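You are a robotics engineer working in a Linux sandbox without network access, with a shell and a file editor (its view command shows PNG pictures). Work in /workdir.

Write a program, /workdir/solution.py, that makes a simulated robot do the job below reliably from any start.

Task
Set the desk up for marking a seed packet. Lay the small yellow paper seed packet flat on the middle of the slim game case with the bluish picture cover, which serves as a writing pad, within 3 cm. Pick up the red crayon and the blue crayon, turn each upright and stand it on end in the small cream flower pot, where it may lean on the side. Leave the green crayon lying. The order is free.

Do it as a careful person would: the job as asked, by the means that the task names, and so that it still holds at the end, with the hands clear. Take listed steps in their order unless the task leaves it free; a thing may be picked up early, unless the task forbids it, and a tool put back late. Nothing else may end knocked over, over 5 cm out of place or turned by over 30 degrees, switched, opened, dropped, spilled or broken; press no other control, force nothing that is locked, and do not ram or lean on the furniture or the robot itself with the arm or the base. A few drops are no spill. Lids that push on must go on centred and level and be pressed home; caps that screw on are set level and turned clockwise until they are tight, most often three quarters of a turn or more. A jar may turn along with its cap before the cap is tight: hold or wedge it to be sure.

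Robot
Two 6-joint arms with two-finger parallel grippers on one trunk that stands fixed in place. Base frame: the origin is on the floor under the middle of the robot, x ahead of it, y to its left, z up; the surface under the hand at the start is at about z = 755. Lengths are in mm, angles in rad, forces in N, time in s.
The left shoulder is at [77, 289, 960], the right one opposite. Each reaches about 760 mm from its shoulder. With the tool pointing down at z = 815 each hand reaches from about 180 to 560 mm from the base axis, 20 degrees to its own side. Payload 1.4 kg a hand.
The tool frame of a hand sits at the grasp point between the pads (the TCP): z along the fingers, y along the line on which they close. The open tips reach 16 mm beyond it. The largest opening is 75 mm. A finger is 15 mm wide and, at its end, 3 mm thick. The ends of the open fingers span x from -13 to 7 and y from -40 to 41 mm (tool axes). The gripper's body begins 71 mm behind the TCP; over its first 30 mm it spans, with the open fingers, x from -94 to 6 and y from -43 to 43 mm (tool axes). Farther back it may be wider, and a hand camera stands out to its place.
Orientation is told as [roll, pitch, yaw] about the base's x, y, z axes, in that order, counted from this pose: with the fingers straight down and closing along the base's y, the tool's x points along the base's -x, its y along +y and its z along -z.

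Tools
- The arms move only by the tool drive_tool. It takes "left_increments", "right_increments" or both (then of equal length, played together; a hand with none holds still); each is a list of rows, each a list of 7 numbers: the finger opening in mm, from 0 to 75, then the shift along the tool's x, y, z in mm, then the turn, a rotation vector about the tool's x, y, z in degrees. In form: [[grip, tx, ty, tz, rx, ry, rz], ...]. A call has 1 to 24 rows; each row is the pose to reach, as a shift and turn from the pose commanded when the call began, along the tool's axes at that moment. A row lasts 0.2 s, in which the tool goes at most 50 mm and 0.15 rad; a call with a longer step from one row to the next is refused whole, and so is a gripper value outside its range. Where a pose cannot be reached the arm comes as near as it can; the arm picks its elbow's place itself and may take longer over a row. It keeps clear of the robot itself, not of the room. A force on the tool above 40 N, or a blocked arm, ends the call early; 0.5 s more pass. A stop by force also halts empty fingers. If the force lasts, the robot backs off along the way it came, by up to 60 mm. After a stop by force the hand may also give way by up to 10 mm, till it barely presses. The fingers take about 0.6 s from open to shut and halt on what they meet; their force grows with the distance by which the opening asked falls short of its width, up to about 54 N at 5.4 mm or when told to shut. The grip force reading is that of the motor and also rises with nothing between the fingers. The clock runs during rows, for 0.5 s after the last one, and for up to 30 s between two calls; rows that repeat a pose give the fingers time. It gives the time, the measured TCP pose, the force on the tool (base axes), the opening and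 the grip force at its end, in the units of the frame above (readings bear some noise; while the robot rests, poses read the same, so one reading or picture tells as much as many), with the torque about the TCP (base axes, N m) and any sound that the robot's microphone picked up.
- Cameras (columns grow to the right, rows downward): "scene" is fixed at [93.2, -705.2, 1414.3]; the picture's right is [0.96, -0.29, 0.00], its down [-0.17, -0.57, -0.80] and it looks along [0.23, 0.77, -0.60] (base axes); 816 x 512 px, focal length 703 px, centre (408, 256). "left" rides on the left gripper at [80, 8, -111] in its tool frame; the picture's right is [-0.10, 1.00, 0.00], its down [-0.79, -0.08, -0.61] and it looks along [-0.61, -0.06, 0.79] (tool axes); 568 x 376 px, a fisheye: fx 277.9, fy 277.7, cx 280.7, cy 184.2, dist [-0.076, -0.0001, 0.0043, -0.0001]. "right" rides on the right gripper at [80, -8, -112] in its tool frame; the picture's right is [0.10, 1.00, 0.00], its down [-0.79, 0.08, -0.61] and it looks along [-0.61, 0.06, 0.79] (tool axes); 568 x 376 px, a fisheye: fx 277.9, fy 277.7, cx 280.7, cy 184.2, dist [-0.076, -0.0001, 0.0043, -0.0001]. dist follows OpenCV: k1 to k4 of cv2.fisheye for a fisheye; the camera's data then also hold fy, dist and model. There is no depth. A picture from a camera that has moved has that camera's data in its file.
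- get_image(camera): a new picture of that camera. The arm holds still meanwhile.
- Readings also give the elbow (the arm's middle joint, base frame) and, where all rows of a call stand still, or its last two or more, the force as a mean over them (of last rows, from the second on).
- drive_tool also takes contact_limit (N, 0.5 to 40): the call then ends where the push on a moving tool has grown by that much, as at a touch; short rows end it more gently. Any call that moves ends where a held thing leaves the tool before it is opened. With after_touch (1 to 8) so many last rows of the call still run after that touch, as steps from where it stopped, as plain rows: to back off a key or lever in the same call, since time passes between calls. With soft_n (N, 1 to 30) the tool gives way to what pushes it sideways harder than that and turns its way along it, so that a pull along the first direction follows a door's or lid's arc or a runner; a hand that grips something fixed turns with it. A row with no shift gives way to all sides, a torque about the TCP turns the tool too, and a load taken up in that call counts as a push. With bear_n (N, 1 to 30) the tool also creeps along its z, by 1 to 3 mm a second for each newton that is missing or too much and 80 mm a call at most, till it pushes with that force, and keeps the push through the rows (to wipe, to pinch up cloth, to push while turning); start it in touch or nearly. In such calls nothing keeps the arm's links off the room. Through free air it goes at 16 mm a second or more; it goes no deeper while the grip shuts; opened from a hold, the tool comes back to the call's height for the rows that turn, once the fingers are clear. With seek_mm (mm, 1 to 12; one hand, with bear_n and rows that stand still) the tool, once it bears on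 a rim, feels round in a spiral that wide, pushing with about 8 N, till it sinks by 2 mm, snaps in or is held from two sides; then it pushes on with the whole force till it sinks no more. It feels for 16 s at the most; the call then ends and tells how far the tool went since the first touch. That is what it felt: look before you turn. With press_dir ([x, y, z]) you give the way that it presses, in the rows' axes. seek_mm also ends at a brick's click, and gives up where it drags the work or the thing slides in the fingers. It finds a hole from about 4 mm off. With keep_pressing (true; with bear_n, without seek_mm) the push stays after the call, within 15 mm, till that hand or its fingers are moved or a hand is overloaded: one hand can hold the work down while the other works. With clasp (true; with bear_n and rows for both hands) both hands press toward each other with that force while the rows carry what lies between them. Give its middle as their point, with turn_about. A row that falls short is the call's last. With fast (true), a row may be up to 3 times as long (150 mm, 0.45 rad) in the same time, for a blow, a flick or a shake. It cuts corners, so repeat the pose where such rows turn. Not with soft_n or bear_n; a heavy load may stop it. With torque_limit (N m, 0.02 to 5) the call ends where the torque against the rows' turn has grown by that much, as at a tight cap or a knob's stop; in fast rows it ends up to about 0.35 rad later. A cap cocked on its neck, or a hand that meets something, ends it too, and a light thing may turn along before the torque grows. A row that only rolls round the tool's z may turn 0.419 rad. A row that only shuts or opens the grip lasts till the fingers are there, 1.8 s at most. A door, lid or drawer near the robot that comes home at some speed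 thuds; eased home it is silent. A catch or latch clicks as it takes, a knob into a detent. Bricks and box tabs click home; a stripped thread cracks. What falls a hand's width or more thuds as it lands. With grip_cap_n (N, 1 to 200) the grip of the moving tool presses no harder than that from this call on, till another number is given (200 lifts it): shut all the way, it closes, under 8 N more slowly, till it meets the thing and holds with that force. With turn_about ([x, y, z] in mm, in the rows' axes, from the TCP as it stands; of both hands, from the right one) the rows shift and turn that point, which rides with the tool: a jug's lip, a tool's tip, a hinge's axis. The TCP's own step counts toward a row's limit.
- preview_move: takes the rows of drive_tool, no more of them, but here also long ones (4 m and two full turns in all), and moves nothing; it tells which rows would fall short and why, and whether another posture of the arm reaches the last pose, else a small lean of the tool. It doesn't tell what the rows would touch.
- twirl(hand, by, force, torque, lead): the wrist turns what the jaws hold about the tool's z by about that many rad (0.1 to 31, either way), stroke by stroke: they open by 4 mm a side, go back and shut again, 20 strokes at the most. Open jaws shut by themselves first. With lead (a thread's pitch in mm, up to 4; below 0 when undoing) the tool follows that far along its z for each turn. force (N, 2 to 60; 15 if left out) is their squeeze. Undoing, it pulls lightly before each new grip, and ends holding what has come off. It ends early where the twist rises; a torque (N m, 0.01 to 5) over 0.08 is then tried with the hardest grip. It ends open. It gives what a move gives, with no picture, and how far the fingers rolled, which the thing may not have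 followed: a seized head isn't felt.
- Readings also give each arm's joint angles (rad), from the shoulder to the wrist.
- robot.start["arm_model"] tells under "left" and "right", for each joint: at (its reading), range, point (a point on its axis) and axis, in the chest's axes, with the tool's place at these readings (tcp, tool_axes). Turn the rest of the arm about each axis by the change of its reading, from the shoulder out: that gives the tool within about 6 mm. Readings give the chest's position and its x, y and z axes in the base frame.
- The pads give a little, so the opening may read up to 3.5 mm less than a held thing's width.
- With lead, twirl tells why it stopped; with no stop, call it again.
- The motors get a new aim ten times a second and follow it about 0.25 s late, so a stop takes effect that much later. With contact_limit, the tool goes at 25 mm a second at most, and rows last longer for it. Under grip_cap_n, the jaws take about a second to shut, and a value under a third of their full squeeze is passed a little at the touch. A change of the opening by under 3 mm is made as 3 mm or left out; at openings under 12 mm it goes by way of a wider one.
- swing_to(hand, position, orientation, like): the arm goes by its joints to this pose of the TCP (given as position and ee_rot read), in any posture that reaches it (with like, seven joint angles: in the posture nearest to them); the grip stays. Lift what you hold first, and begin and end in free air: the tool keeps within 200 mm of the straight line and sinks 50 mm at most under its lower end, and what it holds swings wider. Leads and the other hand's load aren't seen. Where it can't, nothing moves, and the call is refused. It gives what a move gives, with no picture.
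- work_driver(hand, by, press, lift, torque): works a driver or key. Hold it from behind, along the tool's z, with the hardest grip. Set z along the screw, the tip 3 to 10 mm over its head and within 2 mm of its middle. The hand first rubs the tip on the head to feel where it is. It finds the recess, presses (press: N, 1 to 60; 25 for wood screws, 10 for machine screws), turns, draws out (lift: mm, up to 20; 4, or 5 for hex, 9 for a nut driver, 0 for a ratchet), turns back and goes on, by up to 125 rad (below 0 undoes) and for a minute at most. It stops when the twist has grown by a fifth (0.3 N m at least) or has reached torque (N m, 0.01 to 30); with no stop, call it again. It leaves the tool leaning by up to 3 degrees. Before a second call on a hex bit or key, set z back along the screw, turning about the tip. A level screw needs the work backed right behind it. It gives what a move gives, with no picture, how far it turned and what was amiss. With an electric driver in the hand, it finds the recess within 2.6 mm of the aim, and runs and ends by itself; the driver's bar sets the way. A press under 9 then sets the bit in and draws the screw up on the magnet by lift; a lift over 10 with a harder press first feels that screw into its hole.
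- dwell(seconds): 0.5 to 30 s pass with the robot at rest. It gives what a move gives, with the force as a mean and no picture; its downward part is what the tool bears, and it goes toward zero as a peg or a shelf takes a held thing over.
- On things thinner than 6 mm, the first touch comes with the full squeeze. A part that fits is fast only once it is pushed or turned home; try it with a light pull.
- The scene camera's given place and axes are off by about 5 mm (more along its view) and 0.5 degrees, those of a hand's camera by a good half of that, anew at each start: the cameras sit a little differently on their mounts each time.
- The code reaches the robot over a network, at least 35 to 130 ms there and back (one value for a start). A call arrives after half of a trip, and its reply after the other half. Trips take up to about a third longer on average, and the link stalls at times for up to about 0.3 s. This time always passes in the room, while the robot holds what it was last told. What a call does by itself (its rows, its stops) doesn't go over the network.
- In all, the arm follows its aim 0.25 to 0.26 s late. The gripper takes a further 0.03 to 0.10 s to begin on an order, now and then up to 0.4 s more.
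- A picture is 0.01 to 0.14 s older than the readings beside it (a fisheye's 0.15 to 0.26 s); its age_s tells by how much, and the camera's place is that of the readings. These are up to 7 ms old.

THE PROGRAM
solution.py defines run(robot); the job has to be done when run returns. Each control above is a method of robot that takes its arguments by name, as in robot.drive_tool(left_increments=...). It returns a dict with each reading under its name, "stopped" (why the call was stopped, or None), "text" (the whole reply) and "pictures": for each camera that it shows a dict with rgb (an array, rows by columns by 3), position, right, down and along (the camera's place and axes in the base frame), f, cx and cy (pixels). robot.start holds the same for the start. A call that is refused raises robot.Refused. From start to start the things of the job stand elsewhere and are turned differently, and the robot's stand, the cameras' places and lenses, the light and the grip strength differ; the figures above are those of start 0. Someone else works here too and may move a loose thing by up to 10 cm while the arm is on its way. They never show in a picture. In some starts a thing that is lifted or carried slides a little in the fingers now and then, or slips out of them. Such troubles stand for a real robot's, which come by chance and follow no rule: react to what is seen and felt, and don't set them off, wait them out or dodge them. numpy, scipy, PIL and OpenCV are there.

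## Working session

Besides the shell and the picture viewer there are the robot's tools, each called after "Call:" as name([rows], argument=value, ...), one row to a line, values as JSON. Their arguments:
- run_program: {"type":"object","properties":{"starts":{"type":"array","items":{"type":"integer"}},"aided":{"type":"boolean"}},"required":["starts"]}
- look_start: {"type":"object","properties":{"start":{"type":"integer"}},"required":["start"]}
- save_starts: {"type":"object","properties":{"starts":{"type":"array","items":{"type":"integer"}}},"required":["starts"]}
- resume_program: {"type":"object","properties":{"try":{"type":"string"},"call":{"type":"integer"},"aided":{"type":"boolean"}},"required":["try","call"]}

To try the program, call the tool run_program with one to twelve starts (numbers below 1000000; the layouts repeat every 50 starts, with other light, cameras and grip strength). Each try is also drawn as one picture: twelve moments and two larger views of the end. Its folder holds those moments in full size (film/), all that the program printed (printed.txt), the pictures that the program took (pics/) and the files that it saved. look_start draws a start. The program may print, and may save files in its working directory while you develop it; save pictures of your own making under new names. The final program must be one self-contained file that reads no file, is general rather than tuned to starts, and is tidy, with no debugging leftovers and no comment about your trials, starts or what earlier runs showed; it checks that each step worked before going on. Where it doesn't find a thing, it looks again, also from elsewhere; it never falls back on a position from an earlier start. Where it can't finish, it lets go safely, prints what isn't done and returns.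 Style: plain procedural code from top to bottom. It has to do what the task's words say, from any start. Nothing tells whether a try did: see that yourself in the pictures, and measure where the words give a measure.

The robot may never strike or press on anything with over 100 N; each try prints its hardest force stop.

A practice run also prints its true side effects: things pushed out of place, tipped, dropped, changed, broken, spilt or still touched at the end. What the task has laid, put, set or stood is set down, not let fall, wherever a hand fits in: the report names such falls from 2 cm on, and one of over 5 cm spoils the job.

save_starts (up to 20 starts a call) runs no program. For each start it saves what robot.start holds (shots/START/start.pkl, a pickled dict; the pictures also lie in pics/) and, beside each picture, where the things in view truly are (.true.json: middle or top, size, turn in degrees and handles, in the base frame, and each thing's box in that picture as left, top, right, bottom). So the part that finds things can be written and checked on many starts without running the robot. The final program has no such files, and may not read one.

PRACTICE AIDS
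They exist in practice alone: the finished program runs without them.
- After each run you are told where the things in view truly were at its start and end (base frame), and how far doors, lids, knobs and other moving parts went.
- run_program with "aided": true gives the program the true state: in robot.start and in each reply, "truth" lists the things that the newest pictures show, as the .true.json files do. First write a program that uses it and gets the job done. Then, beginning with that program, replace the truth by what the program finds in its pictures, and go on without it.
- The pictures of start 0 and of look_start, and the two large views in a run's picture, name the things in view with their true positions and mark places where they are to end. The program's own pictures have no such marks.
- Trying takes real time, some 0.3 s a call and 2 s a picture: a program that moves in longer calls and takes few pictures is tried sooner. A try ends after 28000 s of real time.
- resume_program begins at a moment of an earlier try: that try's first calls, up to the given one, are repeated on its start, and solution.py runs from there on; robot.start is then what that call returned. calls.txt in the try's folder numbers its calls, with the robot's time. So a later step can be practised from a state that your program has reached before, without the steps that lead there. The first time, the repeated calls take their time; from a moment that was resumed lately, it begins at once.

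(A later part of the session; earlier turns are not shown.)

```bash
cd /workdir && wc -l src/*.py dev/*.py && cat src/a_base.py
```

```text
   320 src/a_base.py
   297 src/b_see.py
   189 src/c_plan.py
   122 src/d_move.py
   236 src/e_task.py
    23 dev/col.py
    37 dev/collect.py
    30 dev/collect2.py
    10 dev/collect3.py
    14 dev/colplot.py
    27 dev/colstat.py
    20 dev/err0.py
    26 dev/err1.py
    66 dev/feas.py
    15 dev/geo.py
    96 dev/gt.py
    22 dev/hand.py
    57 dev/hook.py
    29 dev/kin.py
    23 dev/load.py
    42 dev/model.py
    16 dev/mont.py
    20 dev/plate.py
    32 dev/plate2.py
    17 dev/prof.py
     5 dev/show.py
    24 dev/snap.py
    15 dev/summ.py
    17 dev/t1.py
    27 dev/t_lens.py
    21 dev/t_log.py
    20 dev/t_pics.py
    26 dev/t_plan.py
    16 dev/t_shape.py
    13 dev/t_shape2.py
    12 dev/t_shots.py
  1982 total
"""Stands the red and the blue crayon in the flower pot and lays the seed packet on the game case.

The arms' readings are off by centimetres and degrees, so every picture updates one estimate that
holds both the errors of the arms and cameras and the places of the things. Poses are 4 x 4 matrices
in the base frame; most functions also take stacks of them.
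"""
import cv2
import numpy as np
from scipy import ndimage
from scipy.spatial.transform import Rotation

X, Y, Z = np.eye(3)
DOWN = np.diag([-1.0, 1.0, -1.0])
SIDES = {"left": 1, "right": -1}
JOINTS = [0, 1, 3, 4, 5, 6]
DESK = 755.0
POT_FLOOR = 4.0

# Length, width and height. A thing's frame is at its middle; a crayon's x points to its tip.
SIZES = {"red": (75, 9, 9), "blue": (75, 9, 9), "green": (75, 9, 9),
         "packet": (70, 45, 5), "case": (188, 134, 14), "pot": (83, 83, 64)}
CRAYONS = ("red", "blue", "green")
GOALS = {"red": "pot", "blue": "pot", "packet": "case"}

# The parts of the estimate and how far each may be off at first. An arm has joint offsets that last,
# joint offsets that fade as it moves, a shift of its base, and a turn and shift of its camera.
ARM_DOUBT = [0.02, 0.02, 0.03, 0.05, 0.05, 0.05] + [0.004, 0.005, 0.007, 0.012, 0.012, 0.012] + [7] * 3 \
    + [0.006] * 3 + [2] * 3
THING_DOUBT = [100, 100, 1]
DOUBTS = {"left": ARM_DOUBT, "right": ARM_DOUBT, "scene": [0.008] * 3 + [4, 4, 8],
          **{name: THING_DOUBT for name in SIZES}}
DOUBT = np.concatenate(list(DOUBTS.values()))
PART = dict(zip(DOUBTS, np.split(np.arange(len(DOUBT)), np.cumsum([len(d) for d in DOUBTS.values()]))))

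# The map of what stands on the desk: its corner, cell size, cell counts and the heights told apart.
MAP_CORNER, MAP_CELL, MAP_SHAPE = np.array([120.0, -560.0]), 4.0, (190, 280)
MAP_LEVELS = (0, 5, 9, 14, 24, 36, 50, 64, 90)

PLATE_FRONT, PLATE_TOP = 162.0, 868.0
OPENING = {"red": 26, "blue": 26, "packet": 62}
SQUEEZE = {"red": 22, "blue": 22, "packet": 7}
HOVER = 45.0
POT_HOVER = 90.0
MOST_TRIES = 8

# Tilts of the hand, in degrees, from which its camera looks at a place.
STEEP, SLANTED = (-20, -5), (10, 25, 40)


# ---------------------------------------------------------------- geometry

def unit(vectors):
    return vectors / (np.linalg.norm(vectors, axis=-1, keepdims=True) + 1e-12)


def grid(*values):
    """All combinations of the values, one a row."""
    return np.stack(np.meshgrid(*values, indexing="ij"), -1).reshape(-1, len(values)).astype(float)


def turn(axis, angle):
    cross = np.cross(np.eye(3), unit(np.asarray(axis, float)))
    angle = np.asarray(angle)[..., None, None]
    return np.eye(3) + np.sin(angle) * cross + (1 - np.cos(angle)) * cross @ cross


def pose(rotation=np.eye(3), place=(0, 0, 0)):
    result = np.zeros(np.broadcast_shapes(np.shape(rotation)[:-2], np.shape(place)[:-1]) + (4, 4))
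    result[..., :3, :3], result[..., :3, 3], result[..., 3, 3] = rotation, place, 1
    return result


def twist(values):
    """The pose given by a rotation vector and a shift."""
    return pose(Rotation.from_rotvec(values[..., :3]).as_matrix(), values[..., 3:])


def shifted(poses, shift):
    return pose(poses[..., :3, :3], poses[..., :3, 3] + shift)


def apply(poses, points):
    return points @ np.swapaxes(poses[..., :3, :3], -1, -2) + poses[..., None, :3, 3]


def step_between(first, second):
    """The shift and the rotation vector from one pose to another, in the axes of the first."""
    step = np.linalg.inv(first) @ second
    return step[..., :3, 3], Rotation.from_matrix(step[..., :3, :3]).as_rotvec()


def near_to(first, second, distance, angle):
    shift, rotation = step_between(first, second)
    return np.linalg.norm(shift) < distance and np.linalg.norm(rotation) < angle


def tool_axes(heading, tilt, lean=0.0):
    """The hand's camera looks along the heading; a positive tilt points the fingers that way too."""
    return turn(Z, heading) @ turn(X, lean) @ turn(Y, -tilt) @ DOWN


def corners(name):
    """Points whose convex hull is the thing."""
    if name in CRAYONS:
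        return np.vstack([turn(X, np.arange(12) * np.pi / 6) @ [x, radius, 0]
                          for x, radius in ((-37.5, 4.2), (34.5, 4.2), (49.5, 1.3))])
    if name == "pot":
        return np.vstack([turn(Z, np.arange(32) * np.pi / 16) @ [radius, 0, z]
                          for z, radius in ((-32, 30), (31.5, 41.9))])
    return grid([-0.5, 0.5], [-0.5, 0.5], [-0.5, 0.5]) * SIZES[name]


def finger_points(opening, sign):
    """Points on one finger, in the tool's axes."""
    sections = ((16, -5, 3), (0, -18, 6), (-20, -35, 12), (-40, -54, 18), (-56, -94, 24), (-71, -94, 26))
    return np.array([[x, sign * (opening / 2 + out), z] for z, back, thickness in sections
                     for x in np.linspace(back, 7, 4) for out in (0, thickness)])


def hand_points(opening):
    """Points on the fingers, the gripper's body, the wrist, the camera and its strut."""
    return np.vstack([finger_points(opening, 1)[1::2], finger_points(opening, -1)[1::2],
                      grid([-94, -60, -27, 6], [-43, -14, 14, 43], [-71, -101]), grid([-75, -13], [-31, 31], [-130, -160, -190]),
                      grid([76, 108], [-20, 20], [-107, -141]), grid([20, 50], [-12, 12], [-118])])


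# ---------------------------------------------------------------- the arms

def arm_model(start, side):
    model = start["arm_model"][side]
    chest = pose(np.transpose(start["chest axes"]), start["chest position"])
    return {"at": np.array(model["at"])[JOINTS], "range": np.array(model["range"])[JOINTS],
            "points": apply(chest, np.array(model["point"])[JOINTS]),
            "axes": np.array(model["axis"])[JOINTS] @ chest[:3, :3].T,
            "tool": chest @ pose(np.transpose(model["tool_axes"]), model["tcp"])}


def link_poses(arm, joints):
    """How each link has moved from where the arm's model has it."""
    links = [np.eye(4)]
    for index, (point, axis) in enumerate(zip(arm["points"], arm["axes"])):
        rotation = turn(axis, joints[..., index] - arm["at"][index])
        links.append(links[-1] @ pose(rotation, point - rotation @ point))
    return links[1:]


def forward(arm, joints):
    return link_poses(arm, joints)[-1] @ arm["tool"]


def inverse(arm, tools):
    """The joint angles for these tool poses, and how far the elbow is from being stretched."""
    links = link_poses(arm, np.array([0, 0, np.pi / 2, np.pi / 2, np.pi / 2, 0]))
    base, shoulder, elbow, wrist, knuckle, _ = [apply(l, p[None])[0] for l, p in zip(links, arm["points"])]
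    axes = [link[:3, :3] @ axis for link, axis in zip(links, arm["axes"])]
    upper, fore = np.linalg.norm(elbow - shoulder), np.linalg.norm(wrist - elbow)
    drop = wrist[2] - knuckle[2]
    hub = apply(tools @ np.linalg.inv(links[-1] @ arm["tool"]), (wrist - drop * Z)[None])[..., 0, :] - base
    azimuth = np.arctan2(hub[..., 1], hub[..., 0])
    local = turn(Z, -azimuth) @ tools[..., :3, :3]
    pitch, swing = np.arctan2(local[..., 0, 2], -local[..., 2, 2]), np.arcsin(local[..., 1, 2].clip(-1, 1))
    out = np.hypot(hub[..., 0], hub[..., 1]) - (shoulder - base)[0] - drop * np.sin(pitch)
    up = hub[..., 2] - (shoulder - base)[2] + drop * np.cos(pitch)
    bend = np.arccos(((out ** 2 + up ** 2 - upper ** 2 - fore ** 2) / (2 * upper * fore)).clip(-1, 1))
    second = np.arctan2(out, up) - np.arctan2(fore * np.sin(bend), upper + fore * np.cos(bend))
    third = bend + np.arctan2((wrist - elbow)[2], (wrist - elbow)[0])
    roll = turn(X, -swing) @ turn(Y, pitch) @ local @ DOWN
    return np.stack([azimuth * axes[0][2], second, third, np.pi - pitch - second - third,
                     np.pi / 2 + swing * axes[4][0],
                     np.arctan2(roll[..., 1, 0], roll[..., 0, 0]) * axes[5][2]], -1), bend


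def true_tool(world, side, joints=None, state=None):
    """Where the tool truly is when the joints read so."""
    joints = world["joints"][side] if joints is None else joints
    errors = (world["state"] if state is None else state)[..., PART[side]]
    return shifted(forward(world["arms"][side], joints + errors[..., :6] + errors[..., 6:12]), errors[..., 12:15])


def reach(world, side, tools):
    """The joint readings that truly bring the tool there, and the room left to their limits in rad."""
    arm, errors = world["arms"][side], world["state"][PART[side]]
    joints, bend = inverse(arm, shifted(tools, -errors[12:15]))
    joints = joints - errors[:6] - errors[6:12]
    low, high = arm["range"].T
    room = np.minimum(np.minimum(joints - low, high - joints).min(-1), (bend - 0.3) / 2)
    return joints.clip(low + 0.02, high - 0.02), room


# ---------------------------------------------------------------- the estimate

def given_camera(picture):
    return pose(np.transpose([picture["right"], picture["down"], picture["along"]]), picture["position"])


def note_readings(world, reply):
    for side in SIDES:
        world["joints"][side] = np.array(reply[side + "_joint angles"])[JOINTS]
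        world["opening"][side] = reply[side + "_opening"]


def new_world(start):
    """All that is known about the robot and the desk."""
    world = {"arms": {side: arm_model(start, side) for side in SIDES}, "joints": {}, "opening": {},
             "grip": {side: start[side + "_opening"] for side in SIDES},
             "state": np.zeros(len(DOUBT)), "spread": np.diag(DOUBT ** 2),
             "found": set(), "lost": set(SIZES), "tip_votes": dict.fromkeys(CRAYONS, 0.0),
             "held": None, "in_hand": None, "taken_at": None,
             "potted": {}, "laid": False, "tries": dict.fromkeys(GOALS, 0), "failed": [], "tones": {},
             "heights": np.full(MAP_SHAPE, float(MAP_LEVELS[-1]))}
    note_readings(world, start)
    world["last_look"] = dict(world["joints"])
    world["mounts"] = {camera: given_camera(picture) for camera, picture in start["pictures"].items()}
    for side in SIDES:
        tool = pose(Rotation.from_euler("xyz", start[side + "_ee_rot"]).as_matrix() @ DOWN, start[side + "_position"])
        world["mounts"][side] = np.linalg.inv(tool) @ world["mounts"][side]
    return world


def camera_pose(world, camera, state=None):
    state = world["state"] if state is None else state
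    mount = world["mounts"][camera] @ twist(state[..., PART[camera][-6:]])
    return mount if camera == "scene" else true_tool(world, camera, state=state) @ mount


def floor_under(world, name, place):
    """The height of what a thing lies on at this place: the case or the desk."""
    if name in ("case", "pot") or "case" not in world["found"]:
        return DESK
    x, y, yaw = world["state"][PART["case"]]
    inside = np.abs(turn(Z, -yaw)[:2, :2] @ (place[:2] - [x, y])) < np.divide(SIZES["case"][:2], 2)
    return DESK + SIZES["case"][2] * inside.all()


def lying(name, places, floor=DESK):
    """The poses of a thing that lies at these (x, y, yaw)."""
    return pose(turn(Z, places[..., 2]), places * [1, 1, 0] + (floor + SIZES[name][2] / 2) * Z)


def thing_pose(world, name):
    place = world["state"][PART[name]]
    return lying(name, place, floor_under(world, name, place))


def place_of(thing):
    return np.array([*thing[:2, 3], np.arctan2(thing[1, 0], thing[0, 0])])


def forget(state, spread, name, place, doubt=THING_DOUBT):
    """Starts a thing's part of the estimate anew at about this (x, y, yaw)."""
    part = PART[name]
    state[part], spread[part], spread[:, part] = place, 0, 0
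    spread[part, part] = np.square(doubt)


def fade_errors(world, side):
    """The farther an arm has moved since its last picture, the less of its passing errors remains."""
    for name in SIZES:
        world["spread"][PART[name], PART[name]] += [0.2, 0.2, 1e-5]
    part = PART[side][6:12]
    kept = np.exp(-0.1 - np.linalg.norm(world["joints"][side] - world["last_look"][side]))
    world["last_look"][side] = world["joints"][side]
    world["state"][part] *= kept
    world["spread"][part] *= kept
    world["spread"][:, part] *= kept
    world["spread"][part, part] += (1 - kept ** 2) * DOUBT[part] ** 2


def edge_misfits(world, camera, sightings, states):
    """For each state, how far the sighted things' outlines lie from the edges seen, in units of noise."""
    to_camera = np.linalg.inv(camera_pose(world, camera, states))
    misfits = []
    for name, seen in sightings.items():
        things = lying(name, states[:, PART[name]], floor_under(world, name, seen["place"]))
        off = (unit(apply(to_camera @ things, seen["points"])) * seen["normals"]).sum(-1)
        misfits.append(off - 0.7 * off.mean(-1, keepdims=True))
    return np.hstack(misfits)


def fuse(world, camera, sightings, moved):
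    """An iterated Kalman update in which the moved things start anew: its cost, state and spread."""
    before, spread = world["state"].copy(), world["spread"].copy()
    if not sightings:
        return 0.0, before, spread
    for name in moved & set(sightings):
        forget(before, spread, name, sightings[name]["place"])
    prior, state, steps = np.linalg.inv(spread), before, DOUBT * 1e-4
    for _ in range(5):
        misfits = edge_misfits(world, camera, sightings, state + np.vstack([0 * steps, np.diag(steps)]))
        slopes = (misfits[1:] - misfits[0]) / steps[:, None]
        spread = np.linalg.inv(prior + slopes @ slopes.T)
        cost = misfits[0] @ misfits[0] + (state - before) @ prior @ (state - before)
        state = state - spread @ (prior @ (state - before) + slopes @ misfits[0])
    return cost - sum(seen["noise"] for seen in sightings.values()), state, spread


def update_estimate(world, camera, sightings):
    """Takes the sightings in. One that doesn't fit is a moved thing or is dropped. Returns the names used."""
    used = {name: seen for name, seen in sightings.items() if seen["sure"] or name not in world["lost"]}
    new = set(used) & world["lost"]
    cost, state, spread = fuse(world, camera, used, new)
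    while cost > 25:
        options = [(20, used, new | {name}) for name in used if used[name]["sure"] and name not in new]
        options += [(40 if used[name]["sure"] and name not in new else 20,
                     {other: used[other] for other in used if other != name}, new) for name in used]
        results = [fuse(world, camera, *option[1:]) for option in options]
        best = np.argmin([option[0] + result[0] for option, result in zip(options, results)])
        if options[best][0] + results[best][0] > cost:
            break
        (_, used, new), (cost, state, spread) = options[best], results[best]
    for name in set(used) & set(CRAYONS):
        votes = used[name]["tip_vote"] + (0 if name in new else world["tip_votes"][name])
        state[PART[name][2]] += np.pi * (votes < 0)
        world["tip_votes"][name] = min(abs(votes), 20)
    world["state"], world["spread"] = state, (spread + spread.T) / 2
    world["found"] |= set(used)
    world["lost"] -= set(used)
    world['dev']=(cost,new)
    return set(used)
```

```bash
cd /workdir && cat src/b_see.py
```

```text
# ---------------------------------------------------------------- seeing

def bent(picture, angle):
    """The distance from the picture's centre, in focal lengths, of a ray at this angle to the axis."""
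    if "dist" not in picture:
        return np.tan(np.minimum(angle, 1.5))
    return angle * np.polyval([*picture["dist"][::-1], 1], angle ** 2)


def to_pixels(picture, points):
    """Projects points given in the camera's axes."""
    angle = np.arctan2(np.hypot(points[..., 0], points[..., 1]), points[..., 2]).clip(0, 1.5)
    flat = unit(points[..., :2]) * bent(picture, angle)[..., None]
    return flat * [picture["f"], picture.get("fy", picture["f"])] + [picture["cx"], picture["cy"]]


def to_rays(picture, pixels):
    flat = (pixels - [picture["cx"], picture["cy"]]) / [picture["f"], picture.get("fy", picture["f"])]
    angles = np.linspace(0, 1.5, 600)
    angle = np.interp(np.linalg.norm(flat, axis=-1), bent(picture, angles), angles)[..., None]
    return np.concatenate([unit(flat) * np.sin(angle), np.cos(angle)], -1)


def on_plane(view, pixels, height):
    """Where the pixels' rays meet the level plane at this height."""
    rays, eye = to_rays(view["picture"], pixels) @ view["pose"][:3, :3].T, view["pose"][:3, 3]
    return eye + rays * ((height - eye[2]) / np.minimum(rays[:, 2:], -1e-3))


def sample(image, pixels, order=0):
    return ndimage.map_coordinates(image, [pixels[..., 1], pixels[..., 0]], order=order)


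def grown(mask, pixels):
    disc = cv2.getStructuringElement(cv2.MORPH_ELLIPSE, (2 * pixels + 1, 2 * pixels + 1))
    return cv2.dilate(mask.astype(np.uint8), disc) > 0


def opened(mask, pixels):
    return grown(~grown(~mask, pixels), pixels)


def closed(mask, pixels):
    return ~grown(~grown(mask, pixels), pixels)


def silhouette(view, name, thing):
    pixels = to_pixels(view["picture"], apply(np.linalg.inv(view["pose"]) @ thing, corners(name)))
    mask = np.zeros(view["hidden"].shape, np.uint8)
    return cv2.fillConvexPoly(mask, cv2.convexHull(pixels.astype(np.int32)), 1) > 0


def hidden_by_hand(world, camera, picture):
    """The pixels that show the camera's own gripper or lie outside the lens's circle."""
    mask = np.full(picture["rgb"].shape[:2], camera != "scene", np.uint8)
    if camera != "scene":
        cv2.circle(mask, (round(picture["cx"]), round(picture["cy"])), round(picture["f"]), 0, -1)
        opening = world["opening"][camera]
        body = grid([-94, 6], [-60, -30, 0, 30, 60], [-60, -101])
        for part in (finger_points(opening, 1), finger_points(opening, -1), body):
            pixels = to_pixels(picture, apply(np.linalg.inv(world["mounts"][camera]), part))
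            cv2.fillConvexPoly(mask, cv2.convexHull(pixels.astype(np.int32)), 1)
    return grown(mask, 3)


def make_view(world, camera, picture):
    """Sorts the pixels by their colour relative to the desk's wood, which cancels light and colour cast."""
    rgb = cv2.GaussianBlur(picture["rgb"].astype(np.float32), (0, 0), 0.8) + 4
    view = {"picture": picture, "pose": camera_pose(world, camera), "hidden": hidden_by_hand(world, camera, picture)}
    redness, yellowness = np.log(rgb[..., 0] / rgb[..., 1]), np.log(rgb[..., 1] / rgb[..., 2])
    light = np.log(rgb.sum(-1))
    brown = (np.abs(redness - 0.3) < 0.17) & (np.abs(yellowness - 0.45) < 0.22) & (rgb[..., 0] > 80)
    spots = grid(np.arange(0, brown.shape[1], 4), np.arange(0, brown.shape[0], 4))
    spots = spots[sample(brown, spots) & (np.abs(on_plane(view, spots, DESK)[:, :2] - [470, 0]) < [260, 450]).all(1)]
    if len(spots) > 300:
        world["tones"][camera] = [np.median(sample(channel, spots)) for channel in (redness, yellowness, light)]
    tones = world["tones"].get(camera, (0.28, 0.42, 5.8))
    a, b, light = redness - tones[0], yellowness - tones[1], light - tones[2]
    view["tint"] = (rgb[..., 0] * np.exp(-tones[0]) - rgb[..., 1], rgb[..., 2] * np.exp(tones[1]) - rgb[..., 1])
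    view["colour"] = np.moveaxis(rgb, -1, 0)
    wood = (np.hypot(a, 0.8 * b) < 0.14) & (light > -0.95)
    masks = {"wood": wood,
             "red": (a > 0.25) & (b < 0.15),
             "blue": (b < -0.6) & (a + 0.8 * b < -0.9),
             "bluish": (b < -0.45) & (b < 1.1 * a),
             "green": (a < -0.3) & (b > -0.18),
             "packet": opened(~wood & (b - 1.5 * a > 0.22) & (a > -0.3) & (a < 0.03) & (light + b > 0) & (light > -1.3), 1),
             "case": opened((a + 0.5 * b < -0.58) & (b < -0.35) & (light > -0.6) & (light < 0.4), 2),
             "pot": opened(~wood & (np.abs(b - 1.25 * a) < 0.1) & (a + b > -0.62) & (a < 0) & (light > -0.7), 1),
             "ground": (a + b < -0.55) & (light > 0.35)}
    if "case" not in world["lost"]:
        masks["ground"] |= silhouette(view, "case", thing_pose(world, "case"))
    view["masks"] = {name: mask & ~view["hidden"] for name, mask in masks.items()}
    return view


def edge_points(view, mask, ground, channels):
    """The mask's border against the ground, refined to the colour step: rays and outward normals."""
    contours = cv2.findContours(mask.astype(np.uint8), cv2.RETR_EXTERNAL, cv2.CHAIN_APPROX_NONE)[0]
    pixels = np.vstack([c[:, 0] for c in contours]).astype(float)
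    along = np.vstack([np.roll(c[:, 0], -3, 0) - np.roll(c[:, 0], 3, 0) for c in contours])
    outward = unit(along[:, ::-1] * [-1.0, 1.0])
    steps = np.arange(-3.5, 3.6, 0.5)
    across = pixels[:, None] + outward[:, None] * steps[:, None]
    tint = np.stack([sample(channel, across, 1) for channel in channels], -1)
    contrast = unit(tint[:, 3:7].mean(1) - tint[:, -1])
    fall = (-np.diff(tint, axis=1) * contrast[:, None]).sum(-1).clip(0) ** 2 + 1e-9
    pixels += outward * (fall @ (steps[:-1] + 0.25) / fall.sum(1))[:, None]
    good = sample(ground, pixels + 3.5 * outward) & ~sample(view["hidden"], pixels - outward)
    rays = to_rays(view["picture"], pixels[good])
    return rays, unit(to_rays(view["picture"], pixels[good] + outward[good]) - rays)


def match_outline(points, rays, outward):
    """Pairs each edge ray with the like-facing side of the points' outline, all in the camera's axes.

    Returns the points and normals on the outline, the rays' angles off it, and its length as an angle.
    """
    middle = unit(points.mean(0))
    right = unit(np.cross(Y, middle))
    flat = points @ np.transpose([right, np.cross(middle, right)]) / np.maximum(points @ middle, 1)[:, None]
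    first = points[cv2.convexHull((1000 * flat).astype(np.float32), returnPoints=False).ravel()]
    second = np.roll(first, -1, 0)
    normals = unit(np.cross(second, first))
    beyond = rays @ normals.T
    facing = np.where(outward @ normals.T > 0.7, beyond, -1)
    side, off = facing.argmax(1), facing.max(1)
    off = np.where(beyond.max(1) > np.abs(off), beyond.max(1), off)
    share = (np.cross(rays, first[side]) * normals[side]).sum(1) \
        / ((np.cross(rays, first[side] - second[side]) * normals[side]).sum(1) + 1e-9)
    nearest = first[side] + share.clip(0, 1)[:, None] * (second - first)[side]
    return nearest, normals[side], off, np.linalg.norm(unit(first) - unit(second), axis=1).sum()


def fit_outline(view, name, edges, guess, slack):
    """Turns and shifts the guessed pose, within the slack, until the thing's outline lies on the edges."""
    rays, outward = edges
    focal, shape = view["picture"]["f"], corners(name)
    start = np.linalg.inv(view["pose"]) @ guess
    change = np.zeros(6)
    for scale in (16, 10, 6, 4, 2.5, 1.5, 1.2, 1.2):
        thing = start @ twist(change)
        points, normals, off, length = match_outline(apply(thing, shape), rays, outward)
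        own_points = apply(np.linalg.inv(thing), points)
        own_normals = normals @ thing[:3, :3] * focal / np.linalg.norm(points, axis=1, keepdims=True)
        slopes = np.hstack([np.cross(own_points, own_normals), own_normals])
        weights = 0.3 / (1 + (off * focal / scale) ** 2) ** 2 / scale
        change += np.linalg.solve(slopes.T * weights @ slopes + np.diag(slack ** -2.0),
                                  slopes.T @ (weights * off * focal) - change / slack ** 2)
    good = np.abs(off * focal) < 1.8
    count = max(good.sum(), 1)
    weight = focal / (1.6 if name == "case" else 0.8) * np.sqrt(min(1, 16 / count))
    result = view["pose"] @ thing
    return {"pose": result, "place": place_of(result),
            "cover": good.sum() / (length * focal * 0.9), "share": good.mean(),
            "strain": np.linalg.norm(change / slack), "error": np.minimum((off * focal) ** 2, 4).sum(),
            "points": own_points[good], "noise": ((off[good] * weight) ** 2).sum(),
            "normals": unit(normals - rays * (normals * rays).sum(1, keepdims=True))[good] * weight}


def blobs(mask, smallest):
    count, labels, stats, _ = cv2.connectedComponentsWithStats(mask.astype(np.uint8))
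    largest = sorted(range(1, count), key=lambda index: -stats[index, cv2.CC_STAT_AREA])[:8]
    return [labels == index for index in largest if stats[index, cv2.CC_STAT_AREA] >= smallest]


def blob_pixels(blob):
    return np.argwhere(blob)[:, ::-1].astype(float)


def blob_edges(view, name, blob):
    """The edges of a patch of colour. The case is taken with its sides and all of its cover."""
    masks = view["masks"]
    if name == "case":
        near = cv2.distanceTransform((~blob).astype(np.uint8), cv2.DIST_L2, 3) < 1.2 * np.sqrt(blob.sum())
        whole = opened(~masks["wood"] & ~view["hidden"], 2) & near | blob
        return edge_points(view, whole, masks["wood"], view["colour"])
    if name == "blue":
        blob = blob | grown(blob, 3) & masks["bluish"]
    ground = masks["wood"] if name == "pot" else masks["wood"] | masks["ground"]
    return edge_points(view, blob, ground, view["tint"])


def sight(world, view, name):
    """The best fit of a lying thing to a patch of its colour, or None."""
    length, width, height = SIZES[name]
    known = world["state"][PART[name]]
    slack = np.array([0.05, 0.05, 0.4, 30, 30, 14])
    mask = view["masks"][name]
    fits = []
    for blob in blobs(mask if name in CRAYONS else closed(mask, 3), 12 if name in CRAYONS else 80):
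        spots = on_plane(view, blob_pixels(blob), DESK + height / 2)[:, :2]
        middle, extent, angle = cv2.minAreaRect(spots.astype(np.float32))
        if not (120 < middle[0] < 850 and abs(middle[1]) < 560 and 0.3 * length < max(extent) < 1.6 * length + 2 * height):
            continue
        edges = blob_edges(view, name, blob)
        if len(edges[0]) < 20:
            continue
        yaw = np.radians(angle) + np.pi / 2 * (extent[1] > extent[0])
        guesses = [[*middle, yaw]] + [[*middle, yaw + np.pi / 2]] * (name == "case")
        if name in world["found"] and np.linalg.norm(middle - known[:2]) < length:
            guesses.append(known)
        for guess in np.array(guesses):
            guess[2] += np.pi * np.round((known[2] - guess[2]) / np.pi)
            guessed = lying(name, guess, floor_under(world, name, guess))
            fit = fit_outline(view, name, edges, guessed, slack)
            if name in CRAYONS:
                reverse = fit_outline(view, name, edges, guessed @ pose(turn(Z, np.pi)), slack)
                fit["tip_vote"] = reverse["error"] - fit["error"]
            fits.append(fit)
    fits = [fit for fit in fits if fit["cover"] > 0.3 and fit["strain"] < 4.5 and (fit["share"] > 0.6 or name == "case")]
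    if not fits:
        return None
    best = max(fits, key=lambda fit: fit["cover"] - 0.02 * fit["strain"])
    best["sure"] = best["cover"] > {"case": 0.5, "pot": 0.6}.get(name, 0.75)
    return best


def map_places():
    return grid(*[np.arange(count) for count in MAP_SHAPE]) * MAP_CELL + MAP_CORNER


def footprint(world, name, margin):
    """The map's cells under a thing."""
    x, y, yaw = world["state"][PART[name]]
    local = np.abs((map_places() - [x, y]) @ turn(Z, yaw)[:2, :2])
    if name == "pot":
        local = np.linalg.norm(local, axis=1, keepdims=True)
    return (local < np.divide(SIZES[name][:2], 2) + margin).all(1).reshape(MAP_SHAPE)


def carve(world, view):
    """Lowers the map wherever the camera sees bare wood through a point."""
    bare = ~grown(~view["masks"]["wood"], 2)
    places, heights = map_places(), world["heights"].reshape(-1)
    to_camera = np.linalg.inv(camera_pose(world, view["camera"]))
    for level in MAP_LEVELS[:-1]:
        cells = np.flatnonzero(heights > level)
        points = np.c_[places[cells], np.full(len(cells), DESK + level)]
        heights[cells[sample(bare, to_pixels(view["picture"], apply(to_camera, points)))]] = level


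def study(world, camera, picture):
    """Takes in one picture. Returns its view, with the names of the things that it showed."""
    if camera != "scene":
        fade_errors(world, camera)
    view = make_view(world, camera, picture)
    sightings = {name: sight(world, view, name) for name in SIZES if name != world["held"] and name not in world["potted"]}
    view["sightings"] = sightings
    view["seen"] = update_estimate(world, camera, {name: seen for name, seen in sightings.items() if seen})
    view["camera"], view["pose"] = camera, camera_pose(world, camera)
    if len(view["seen"]) > 1:
        carve(world, view)
    for name in view["seen"]:
        world["heights"][footprint(world, name, 14)] = 0
    return view


def measure_in_hand(world, view):
    """Finds how the held thing sits in the fingers now; it may have slid or swung."""
    name, tool = world["held"], true_tool(world, view["camera"])
    slack = np.array([0.03, 0.12, 0.03, 10, 2, 3.5])
    pads = world["in_hand"][:3, :3].T @ (12 * Z - world["in_hand"][:3, 3])
    guesses = [tool @ world["in_hand"] @ pose(turn(Y, swing), pads - turn(Y, swing) @ pads)
               for swing in (0, -0.3, 0.3, -0.6, 0.6)]
    patch = view["masks"][name] & grown(np.any([silhouette(view, name, guess) for guess in guesses], 0), 25)
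    view["in_hand"] = None
    if patch.sum() < 100:
        return
    edges = edge_points(view, closed(patch, 2), ~view["hidden"] & ~patch, view["tint"])
    if len(edges[0]) < 30:
        return
    fits = [fit_outline(view, name, edges, guess, slack) for guess in guesses]
    fit = fits[np.argmax([fit["share"] - 0.01 * fit["strain"] ** 2 - 0.03 * index for index, fit in enumerate(fits)])]
    view["in_hand"] = fit
    if fit["cover"] > 0.25 and fit["share"] > 0.6 and fit["strain"] < 5:
        world["in_hand"] = np.linalg.inv(tool) @ fit["pose"]


def hides_wood(world, view, name):
    """Tells whether something covers the desk just where this thing should be."""
    expected = silhouette(view, name, thing_pose(world, name)) & ~view["hidden"]
    return expected.sum() > 1500 and view["masks"]["wood"][expected].mean() < 0.1


def crayon_in_pot(world, view, name):
    """Toward which side the crayon leans if it shows through the pot's mouth, else None."""
    middle = thing_pose(world, "pot")[:2, 3]
    for blob in blobs(view["masks"][name], 25):
        spots = on_plane(view, blob_pixels(blob), DESK + SIZES["pot"][2])[:, :2] - middle
        radii = np.linalg.norm(spots, axis=1)
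        if (radii < 36).sum() >= 25:
            x, y = spots[radii > np.percentile(radii, 80)].mean(0)
            return np.arctan2(y, x)
    return None
```

```bash
cd /workdir && cat src/c_plan.py
```

```text
# ---------------------------------------------------------------- planning

def distance_field(world, without=()):
    """The distance to the nearest thing on the desk, by height over the desk and map cell."""
    heights = world["heights"].copy()
    for name in world["found"] - {world["held"], *without, *world["potted"]}:
        top = floor_under(world, name, world["state"][PART[name]]) - DESK + SIZES[name][2]
        heights[footprint(world, name, 1.5)] = top + 22 * bool(name == "pot" and world["potted"])
    levels = np.arange(0, 140, MAP_CELL)[:, None, None]
    field = np.full((len(levels), *MAP_SHAPE), 100, np.float32)
    for top in np.unique(heights[heights > 0]):
        beside = MAP_CELL * cv2.distanceTransform((heights < top).astype(np.uint8), cv2.DIST_L2, 5)
        field = np.minimum(field, np.hypot(beside, np.maximum(levels - top, 0).astype(np.float32)))
    return field


def field_around(world, name):
    """The distance field without a thing and without the case if the thing lies on it."""
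    on_case = floor_under(world, name, world["state"][PART[name]]) > DESK
    return distance_field(world, (name, "case") if on_case else (name,))


def gap_to_things(field, points):
    cells = np.round((points - [*MAP_CORNER, DESK]) / MAP_CELL).astype(int).clip(0, [*np.subtract(MAP_SHAPE, 1), len(field) - 1])
    return field[cells[..., 2], cells[..., 0], cells[..., 1]]


def gap_to_robot(points):
    """The distance to the plate that the arms stand on and to the arms' own columns."""
    front, above = points[..., 0] - PLATE_FRONT, points[..., 2] - PLATE_TOP
    plate = np.where((front > 0) & (above > 0), np.hypot(front, above), np.maximum(front, above))
    return np.minimum(plate, np.hypot(points[..., 0] - 70, np.abs(points[..., 1]) - 300) - 70)


def shortfall(value, ample):
    return np.maximum(1 - value / ample, 0) ** 2


def pose_costs(world, side, tools, opening, field, rise):
    """How awkward each tool pose is, with the way up from it; infinite where it can't be taken."""
    flat = tools.reshape(-1, 4, 4)
    joints, room = reach(world, side, flat)
    room[room > 0.05] = np.minimum(room[room > 0.05], reach(world, side, shifted(flat[room > 0.05], rise * Z))[1] + 0.03)
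    able = (room > 0.05) & (flat[:, 1, 3] * SIDES[side] > -280)
    hand = hand_points(opening)
    points = apply(flat[able], hand)
    as_read = apply(forward(world["arms"][side], joints[able]), hand)
    gap = np.minimum(np.minimum(gap_to_robot(points), gap_to_robot(as_read)).min(1),
                     points[:, hand[:, 2] < -50, 2].min(1) - DESK)
    costs = np.full(len(flat), np.inf)
    costs[able] = np.where(gap > 0, 2 * shortfall(room[able], 0.3) + 3 * shortfall(gap, 22)
                           + 6 * shortfall(gap_to_things(field, points).min(1), 14), np.inf)
    for failed_side, failed in world["failed"]:
        alike = (np.abs(flat - failed)[:, :3] < [0.1, 0.1, 0.1, 25]).all((1, 2))
        costs += 1.5 * alike * (failed_side == side)
    return costs.reshape(tools.shape[:-2])


def grasp_options(name):
    """Tool poses in a lying thing's frame, fingertips down on what it lies on, and their drawbacks.

    A crayon is best taken near its tip with the fingers tilted toward its foot, so that the wrist
    can stand it up. The packet is best taken across its middle.
    """
    if name == "packet":
        options = grid([0, 180], np.arange(-25, 46, 5), [0], [0, -14, 14])
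        costs = (options[:, 1] / 45) ** 2 + np.abs(options[:, 3]) / 14
    else:
        options = grid([0, 180], [-28, -24, -20, -15, -10, 0, 15, 30], [0, -5, 5, -10, 10, -15, 15, -20, 20], [22, 0, -22])
        costs = (options[:, 2] / 11) ** 2
    heading, tilt, lean = np.radians(options[:, :3].T)
    axes = tool_axes(heading, tilt, lean)
    pad = np.outer(1 + 6 * (tilt / 0.4).clip(-1, 1), X) + 16 * Z
    tools = pose(axes, np.outer(options[:, 3], X) - (axes @ pad[..., None])[..., 0])
    lowest = apply(tools, hand_points(OPENING[name]))[..., 2].min(1)
    return shifted(tools, np.outer(-SIZES[name][2] / 2 - lowest, Z)), costs


def goal_options(world, name):
    """The poses in which a thing may be let go at its goal, and their drawbacks."""
    if name == "packet":
        yaw, pitch = np.radians(grid(np.arange(0, 360, 15), [0, -8, 8, -16, 16]).T)
        height = (SIZES["case"][2] + SIZES[name][2]) / 2 + SIZES[name][0] / 2 * np.abs(np.sin(pitch))
        return pose(turn(Z, yaw) @ turn(Y, pitch), thing_pose(world, "case")[:3, 3] + np.outer(height, Z)), 7 * np.abs(pitch)
    toward, lean, roll = np.radians(grid(np.arange(0, 360, 15), [18, 24, 30], [0, -18, 18]).T)
    axes = turn(Z, toward) @ turn(Y, lean - np.pi / 2) @ turn(X, roll)
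    foot = thing_pose(world, "pot")[:3, 3] + (POT_FLOOR - SIZES["pot"][2] / 2) * Z \
        + (turn(Z, toward) @ X) * (24.5 - 59.5 * np.sin(lean))[:, None] + np.outer(4.5 * np.sin(lean), Z)
    costs = 3 * (lean - lean.min()) + np.abs(roll)
    for taken in world["potted"].values():
        costs += 4 * shortfall(np.arccos(np.cos(toward - taken)), 1.3)
    return pose(axes, foot + axes[..., 0] * SIZES[name][0] / 2), costs


def goal_costs(world, side, name, grasps):
    """For each grasp and goal pose, the cost of putting the thing there, and the tool's pose."""
    goals, drawbacks = goal_options(world, name)
    tools = goals @ grasps[:, None]
    if name == "packet":
        return pose_costs(world, side, tools, OPENING[name], distance_field(world, ("case", name)), HOVER) + drawbacks, tools
    costs = np.full(tools.shape[:2], np.inf)
    by_the_tip = (grasps[:, 0, 0] < 0) & (grasps[:, 0, 2] < -0.05) & (apply(grasps, 16 * Z[None])[:, 0, 0] > 8)
    costs[by_the_tip] = pose_costs(world, side, tools[by_the_tip], OPENING[name], distance_field(world, ("pot", name)), POT_HOVER)
    return costs + drawbacks + 3 * shortfall(-tools[..., 2, 2] - 0.35, 0.35), tools


def onward_costs(world, name, things, field):
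    """For each arm, lying pose and grasp, the cost of taking the thing from there straight to its goal."""
    grasps, drawbacks = grasp_options(name)
    costs = np.full((len(SIDES), len(things), len(grasps)), np.inf)
    for index, side in enumerate(SIDES):
        ending = drawbacks + goal_costs(world, side, name, grasps)[0].min(1)
        useful = np.flatnonzero(np.isfinite(ending) & ((len(things) == 1) | (drawbacks < 1)))
        costs[index][:, useful] = ending[useful] + pose_costs(world, side, things[:, None] @ grasps[useful], OPENING[name], field, HOVER)
    return costs


def handy_spots(world, name):
    """Free places among the things from which this one could be taken to its goal, and at what cost."""
    places = grid(np.arange(280, 500, 35), np.arange(-210, 250, 35))
    desk = np.vstack([apply(thing_pose(world, other), corners(other)) for other in world["found"]])[:, :2]
    hull = cv2.convexHull(desk.astype(np.float32))
    inside = np.array([cv2.pointPolygonTest(hull, tuple(place), True) > -15 for place in places])
    field = distance_field(world, (name,))
    free = gap_to_things(field, np.c_[places, np.full(len(places), DESK)]) > 58
    choice = grid(np.flatnonzero(inside & free), np.radians(np.arange(0, 360, 30)))
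    spots = lying(name, np.c_[places[choice[:, 0].astype(int)], choice[:, 1]])
    costs = onward_costs(world, name, spots, field).min((0, 2))
    costs = np.minimum(costs, 12) + np.linalg.norm(spots[:, :2, 3] - world["state"][PART[name]][:2], axis=1) / 400
    return spots, costs


def spot_costs(world, side, name, grasps, spots):
    """For each grasp and spot, the cost of laying the thing down there, and the tool's pose."""
    tools = spots[0] @ grasps[:, None]
    return pose_costs(world, side, tools, OPENING[name], distance_field(world, (name,)), HOVER) + spots[1], tools


def plan_pick(world, name):
    """The arm, the grasp and whether it leads straight to the goal rather than to a handier spot; or None."""
    thing, field = thing_pose(world, name), field_around(world, name)
    grasps, drawbacks = grasp_options(name)
    direct = onward_costs(world, name, thing[None], field)[:, 0]
    detour = np.full(direct.shape, np.inf)
    if direct.min() > 2:
        spots = handy_spots(world, name)
        for index, side in enumerate(SIDES):
            picks = drawbacks + pose_costs(world, side, thing @ grasps, OPENING[name], field, HOVER)
            best = np.argsort(picks)[:24]
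            detour[index, best] = 2 + picks[best] + spot_costs(world, side, name, grasps[best], spots)[0].min(1, initial=np.inf)
    costs = np.minimum(direct, detour)
    side, grasp = np.unravel_index(costs.argmin(), costs.shape)
    world["dev_plan"] = (direct.min(), detour.min())
    if np.isinf(costs[side, grasp]):
        return None
    return list(SIDES)[side], grasps[grasp], direct[side, grasp] <= detour[side, grasp]


def plan_view(world, side, point, near, tilts):
    """The joints, close to the given ones, at which the hand's camera has the point in clear view; or None."""
    heading, tilt, distance = grid(np.radians(np.arange(-160, 161, 20)), np.radians(tilts), [270, 330]).T
    axes = tool_axes(heading, tilt)
    in_view = world["mounts"][side][:3, 3] + np.outer(distance, turn(Y, -0.3) @ Z)
    tools = pose(axes, point - (axes @ in_view[..., None])[..., 0])
    joints = reach(world, side, tools)[0]
    costs = pose_costs(world, side, tools, world["grip"][side], distance_field(world), 10) \
        + np.linalg.norm(joints - near, axis=1) + distance / 300 + 8 * shortfall(tools[:, 2, 3] - DESK, 140)
    return joints[costs.argmin()] if np.isfinite(costs.min()) else None


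def plan_way(world, side, end):
    """Joint angles to pass on the way to these: as low an arch as keeps the hand and its load clear."""
    start = world["joints"][side]
    ends = true_tool(world, side, np.array([start, end]))
    points = hand_points(max(world["grip"][side], world["opening"][side]) if world["held"] is None else world["opening"][side])
    if world["held"]:
        points = np.vstack([points, apply(world["in_hand"], corners(world["held"]))])
    field, ways = distance_field(world), []
    for height in range(780, 1021, 30):
        raised = shifted(ends, np.outer(np.maximum(height - ends[:, 2, 3], 0), Z))
        way = np.vstack([start, np.where(ends[:, 2:3, 3] < height, reach(world, side, raised)[0], [start, end]), end])
        tools = true_tool(world, side, np.concatenate(np.linspace(way[:-1], way[1:], 24, axis=1)))
        swept = apply(tools, points)
        gaps = np.minimum(np.minimum(gap_to_robot(swept), gap_to_things(field, swept)), swept[..., 2] - DESK).min(1)
        steps = np.linalg.norm(np.diff(swept, axis=0), axis=2).max(1)
        ways.append((steps @ (1 + 60 * shortfall(gaps[1:], 36)), way[1:]))
    return min(ways, key=lambda way: way[0])[1]
```

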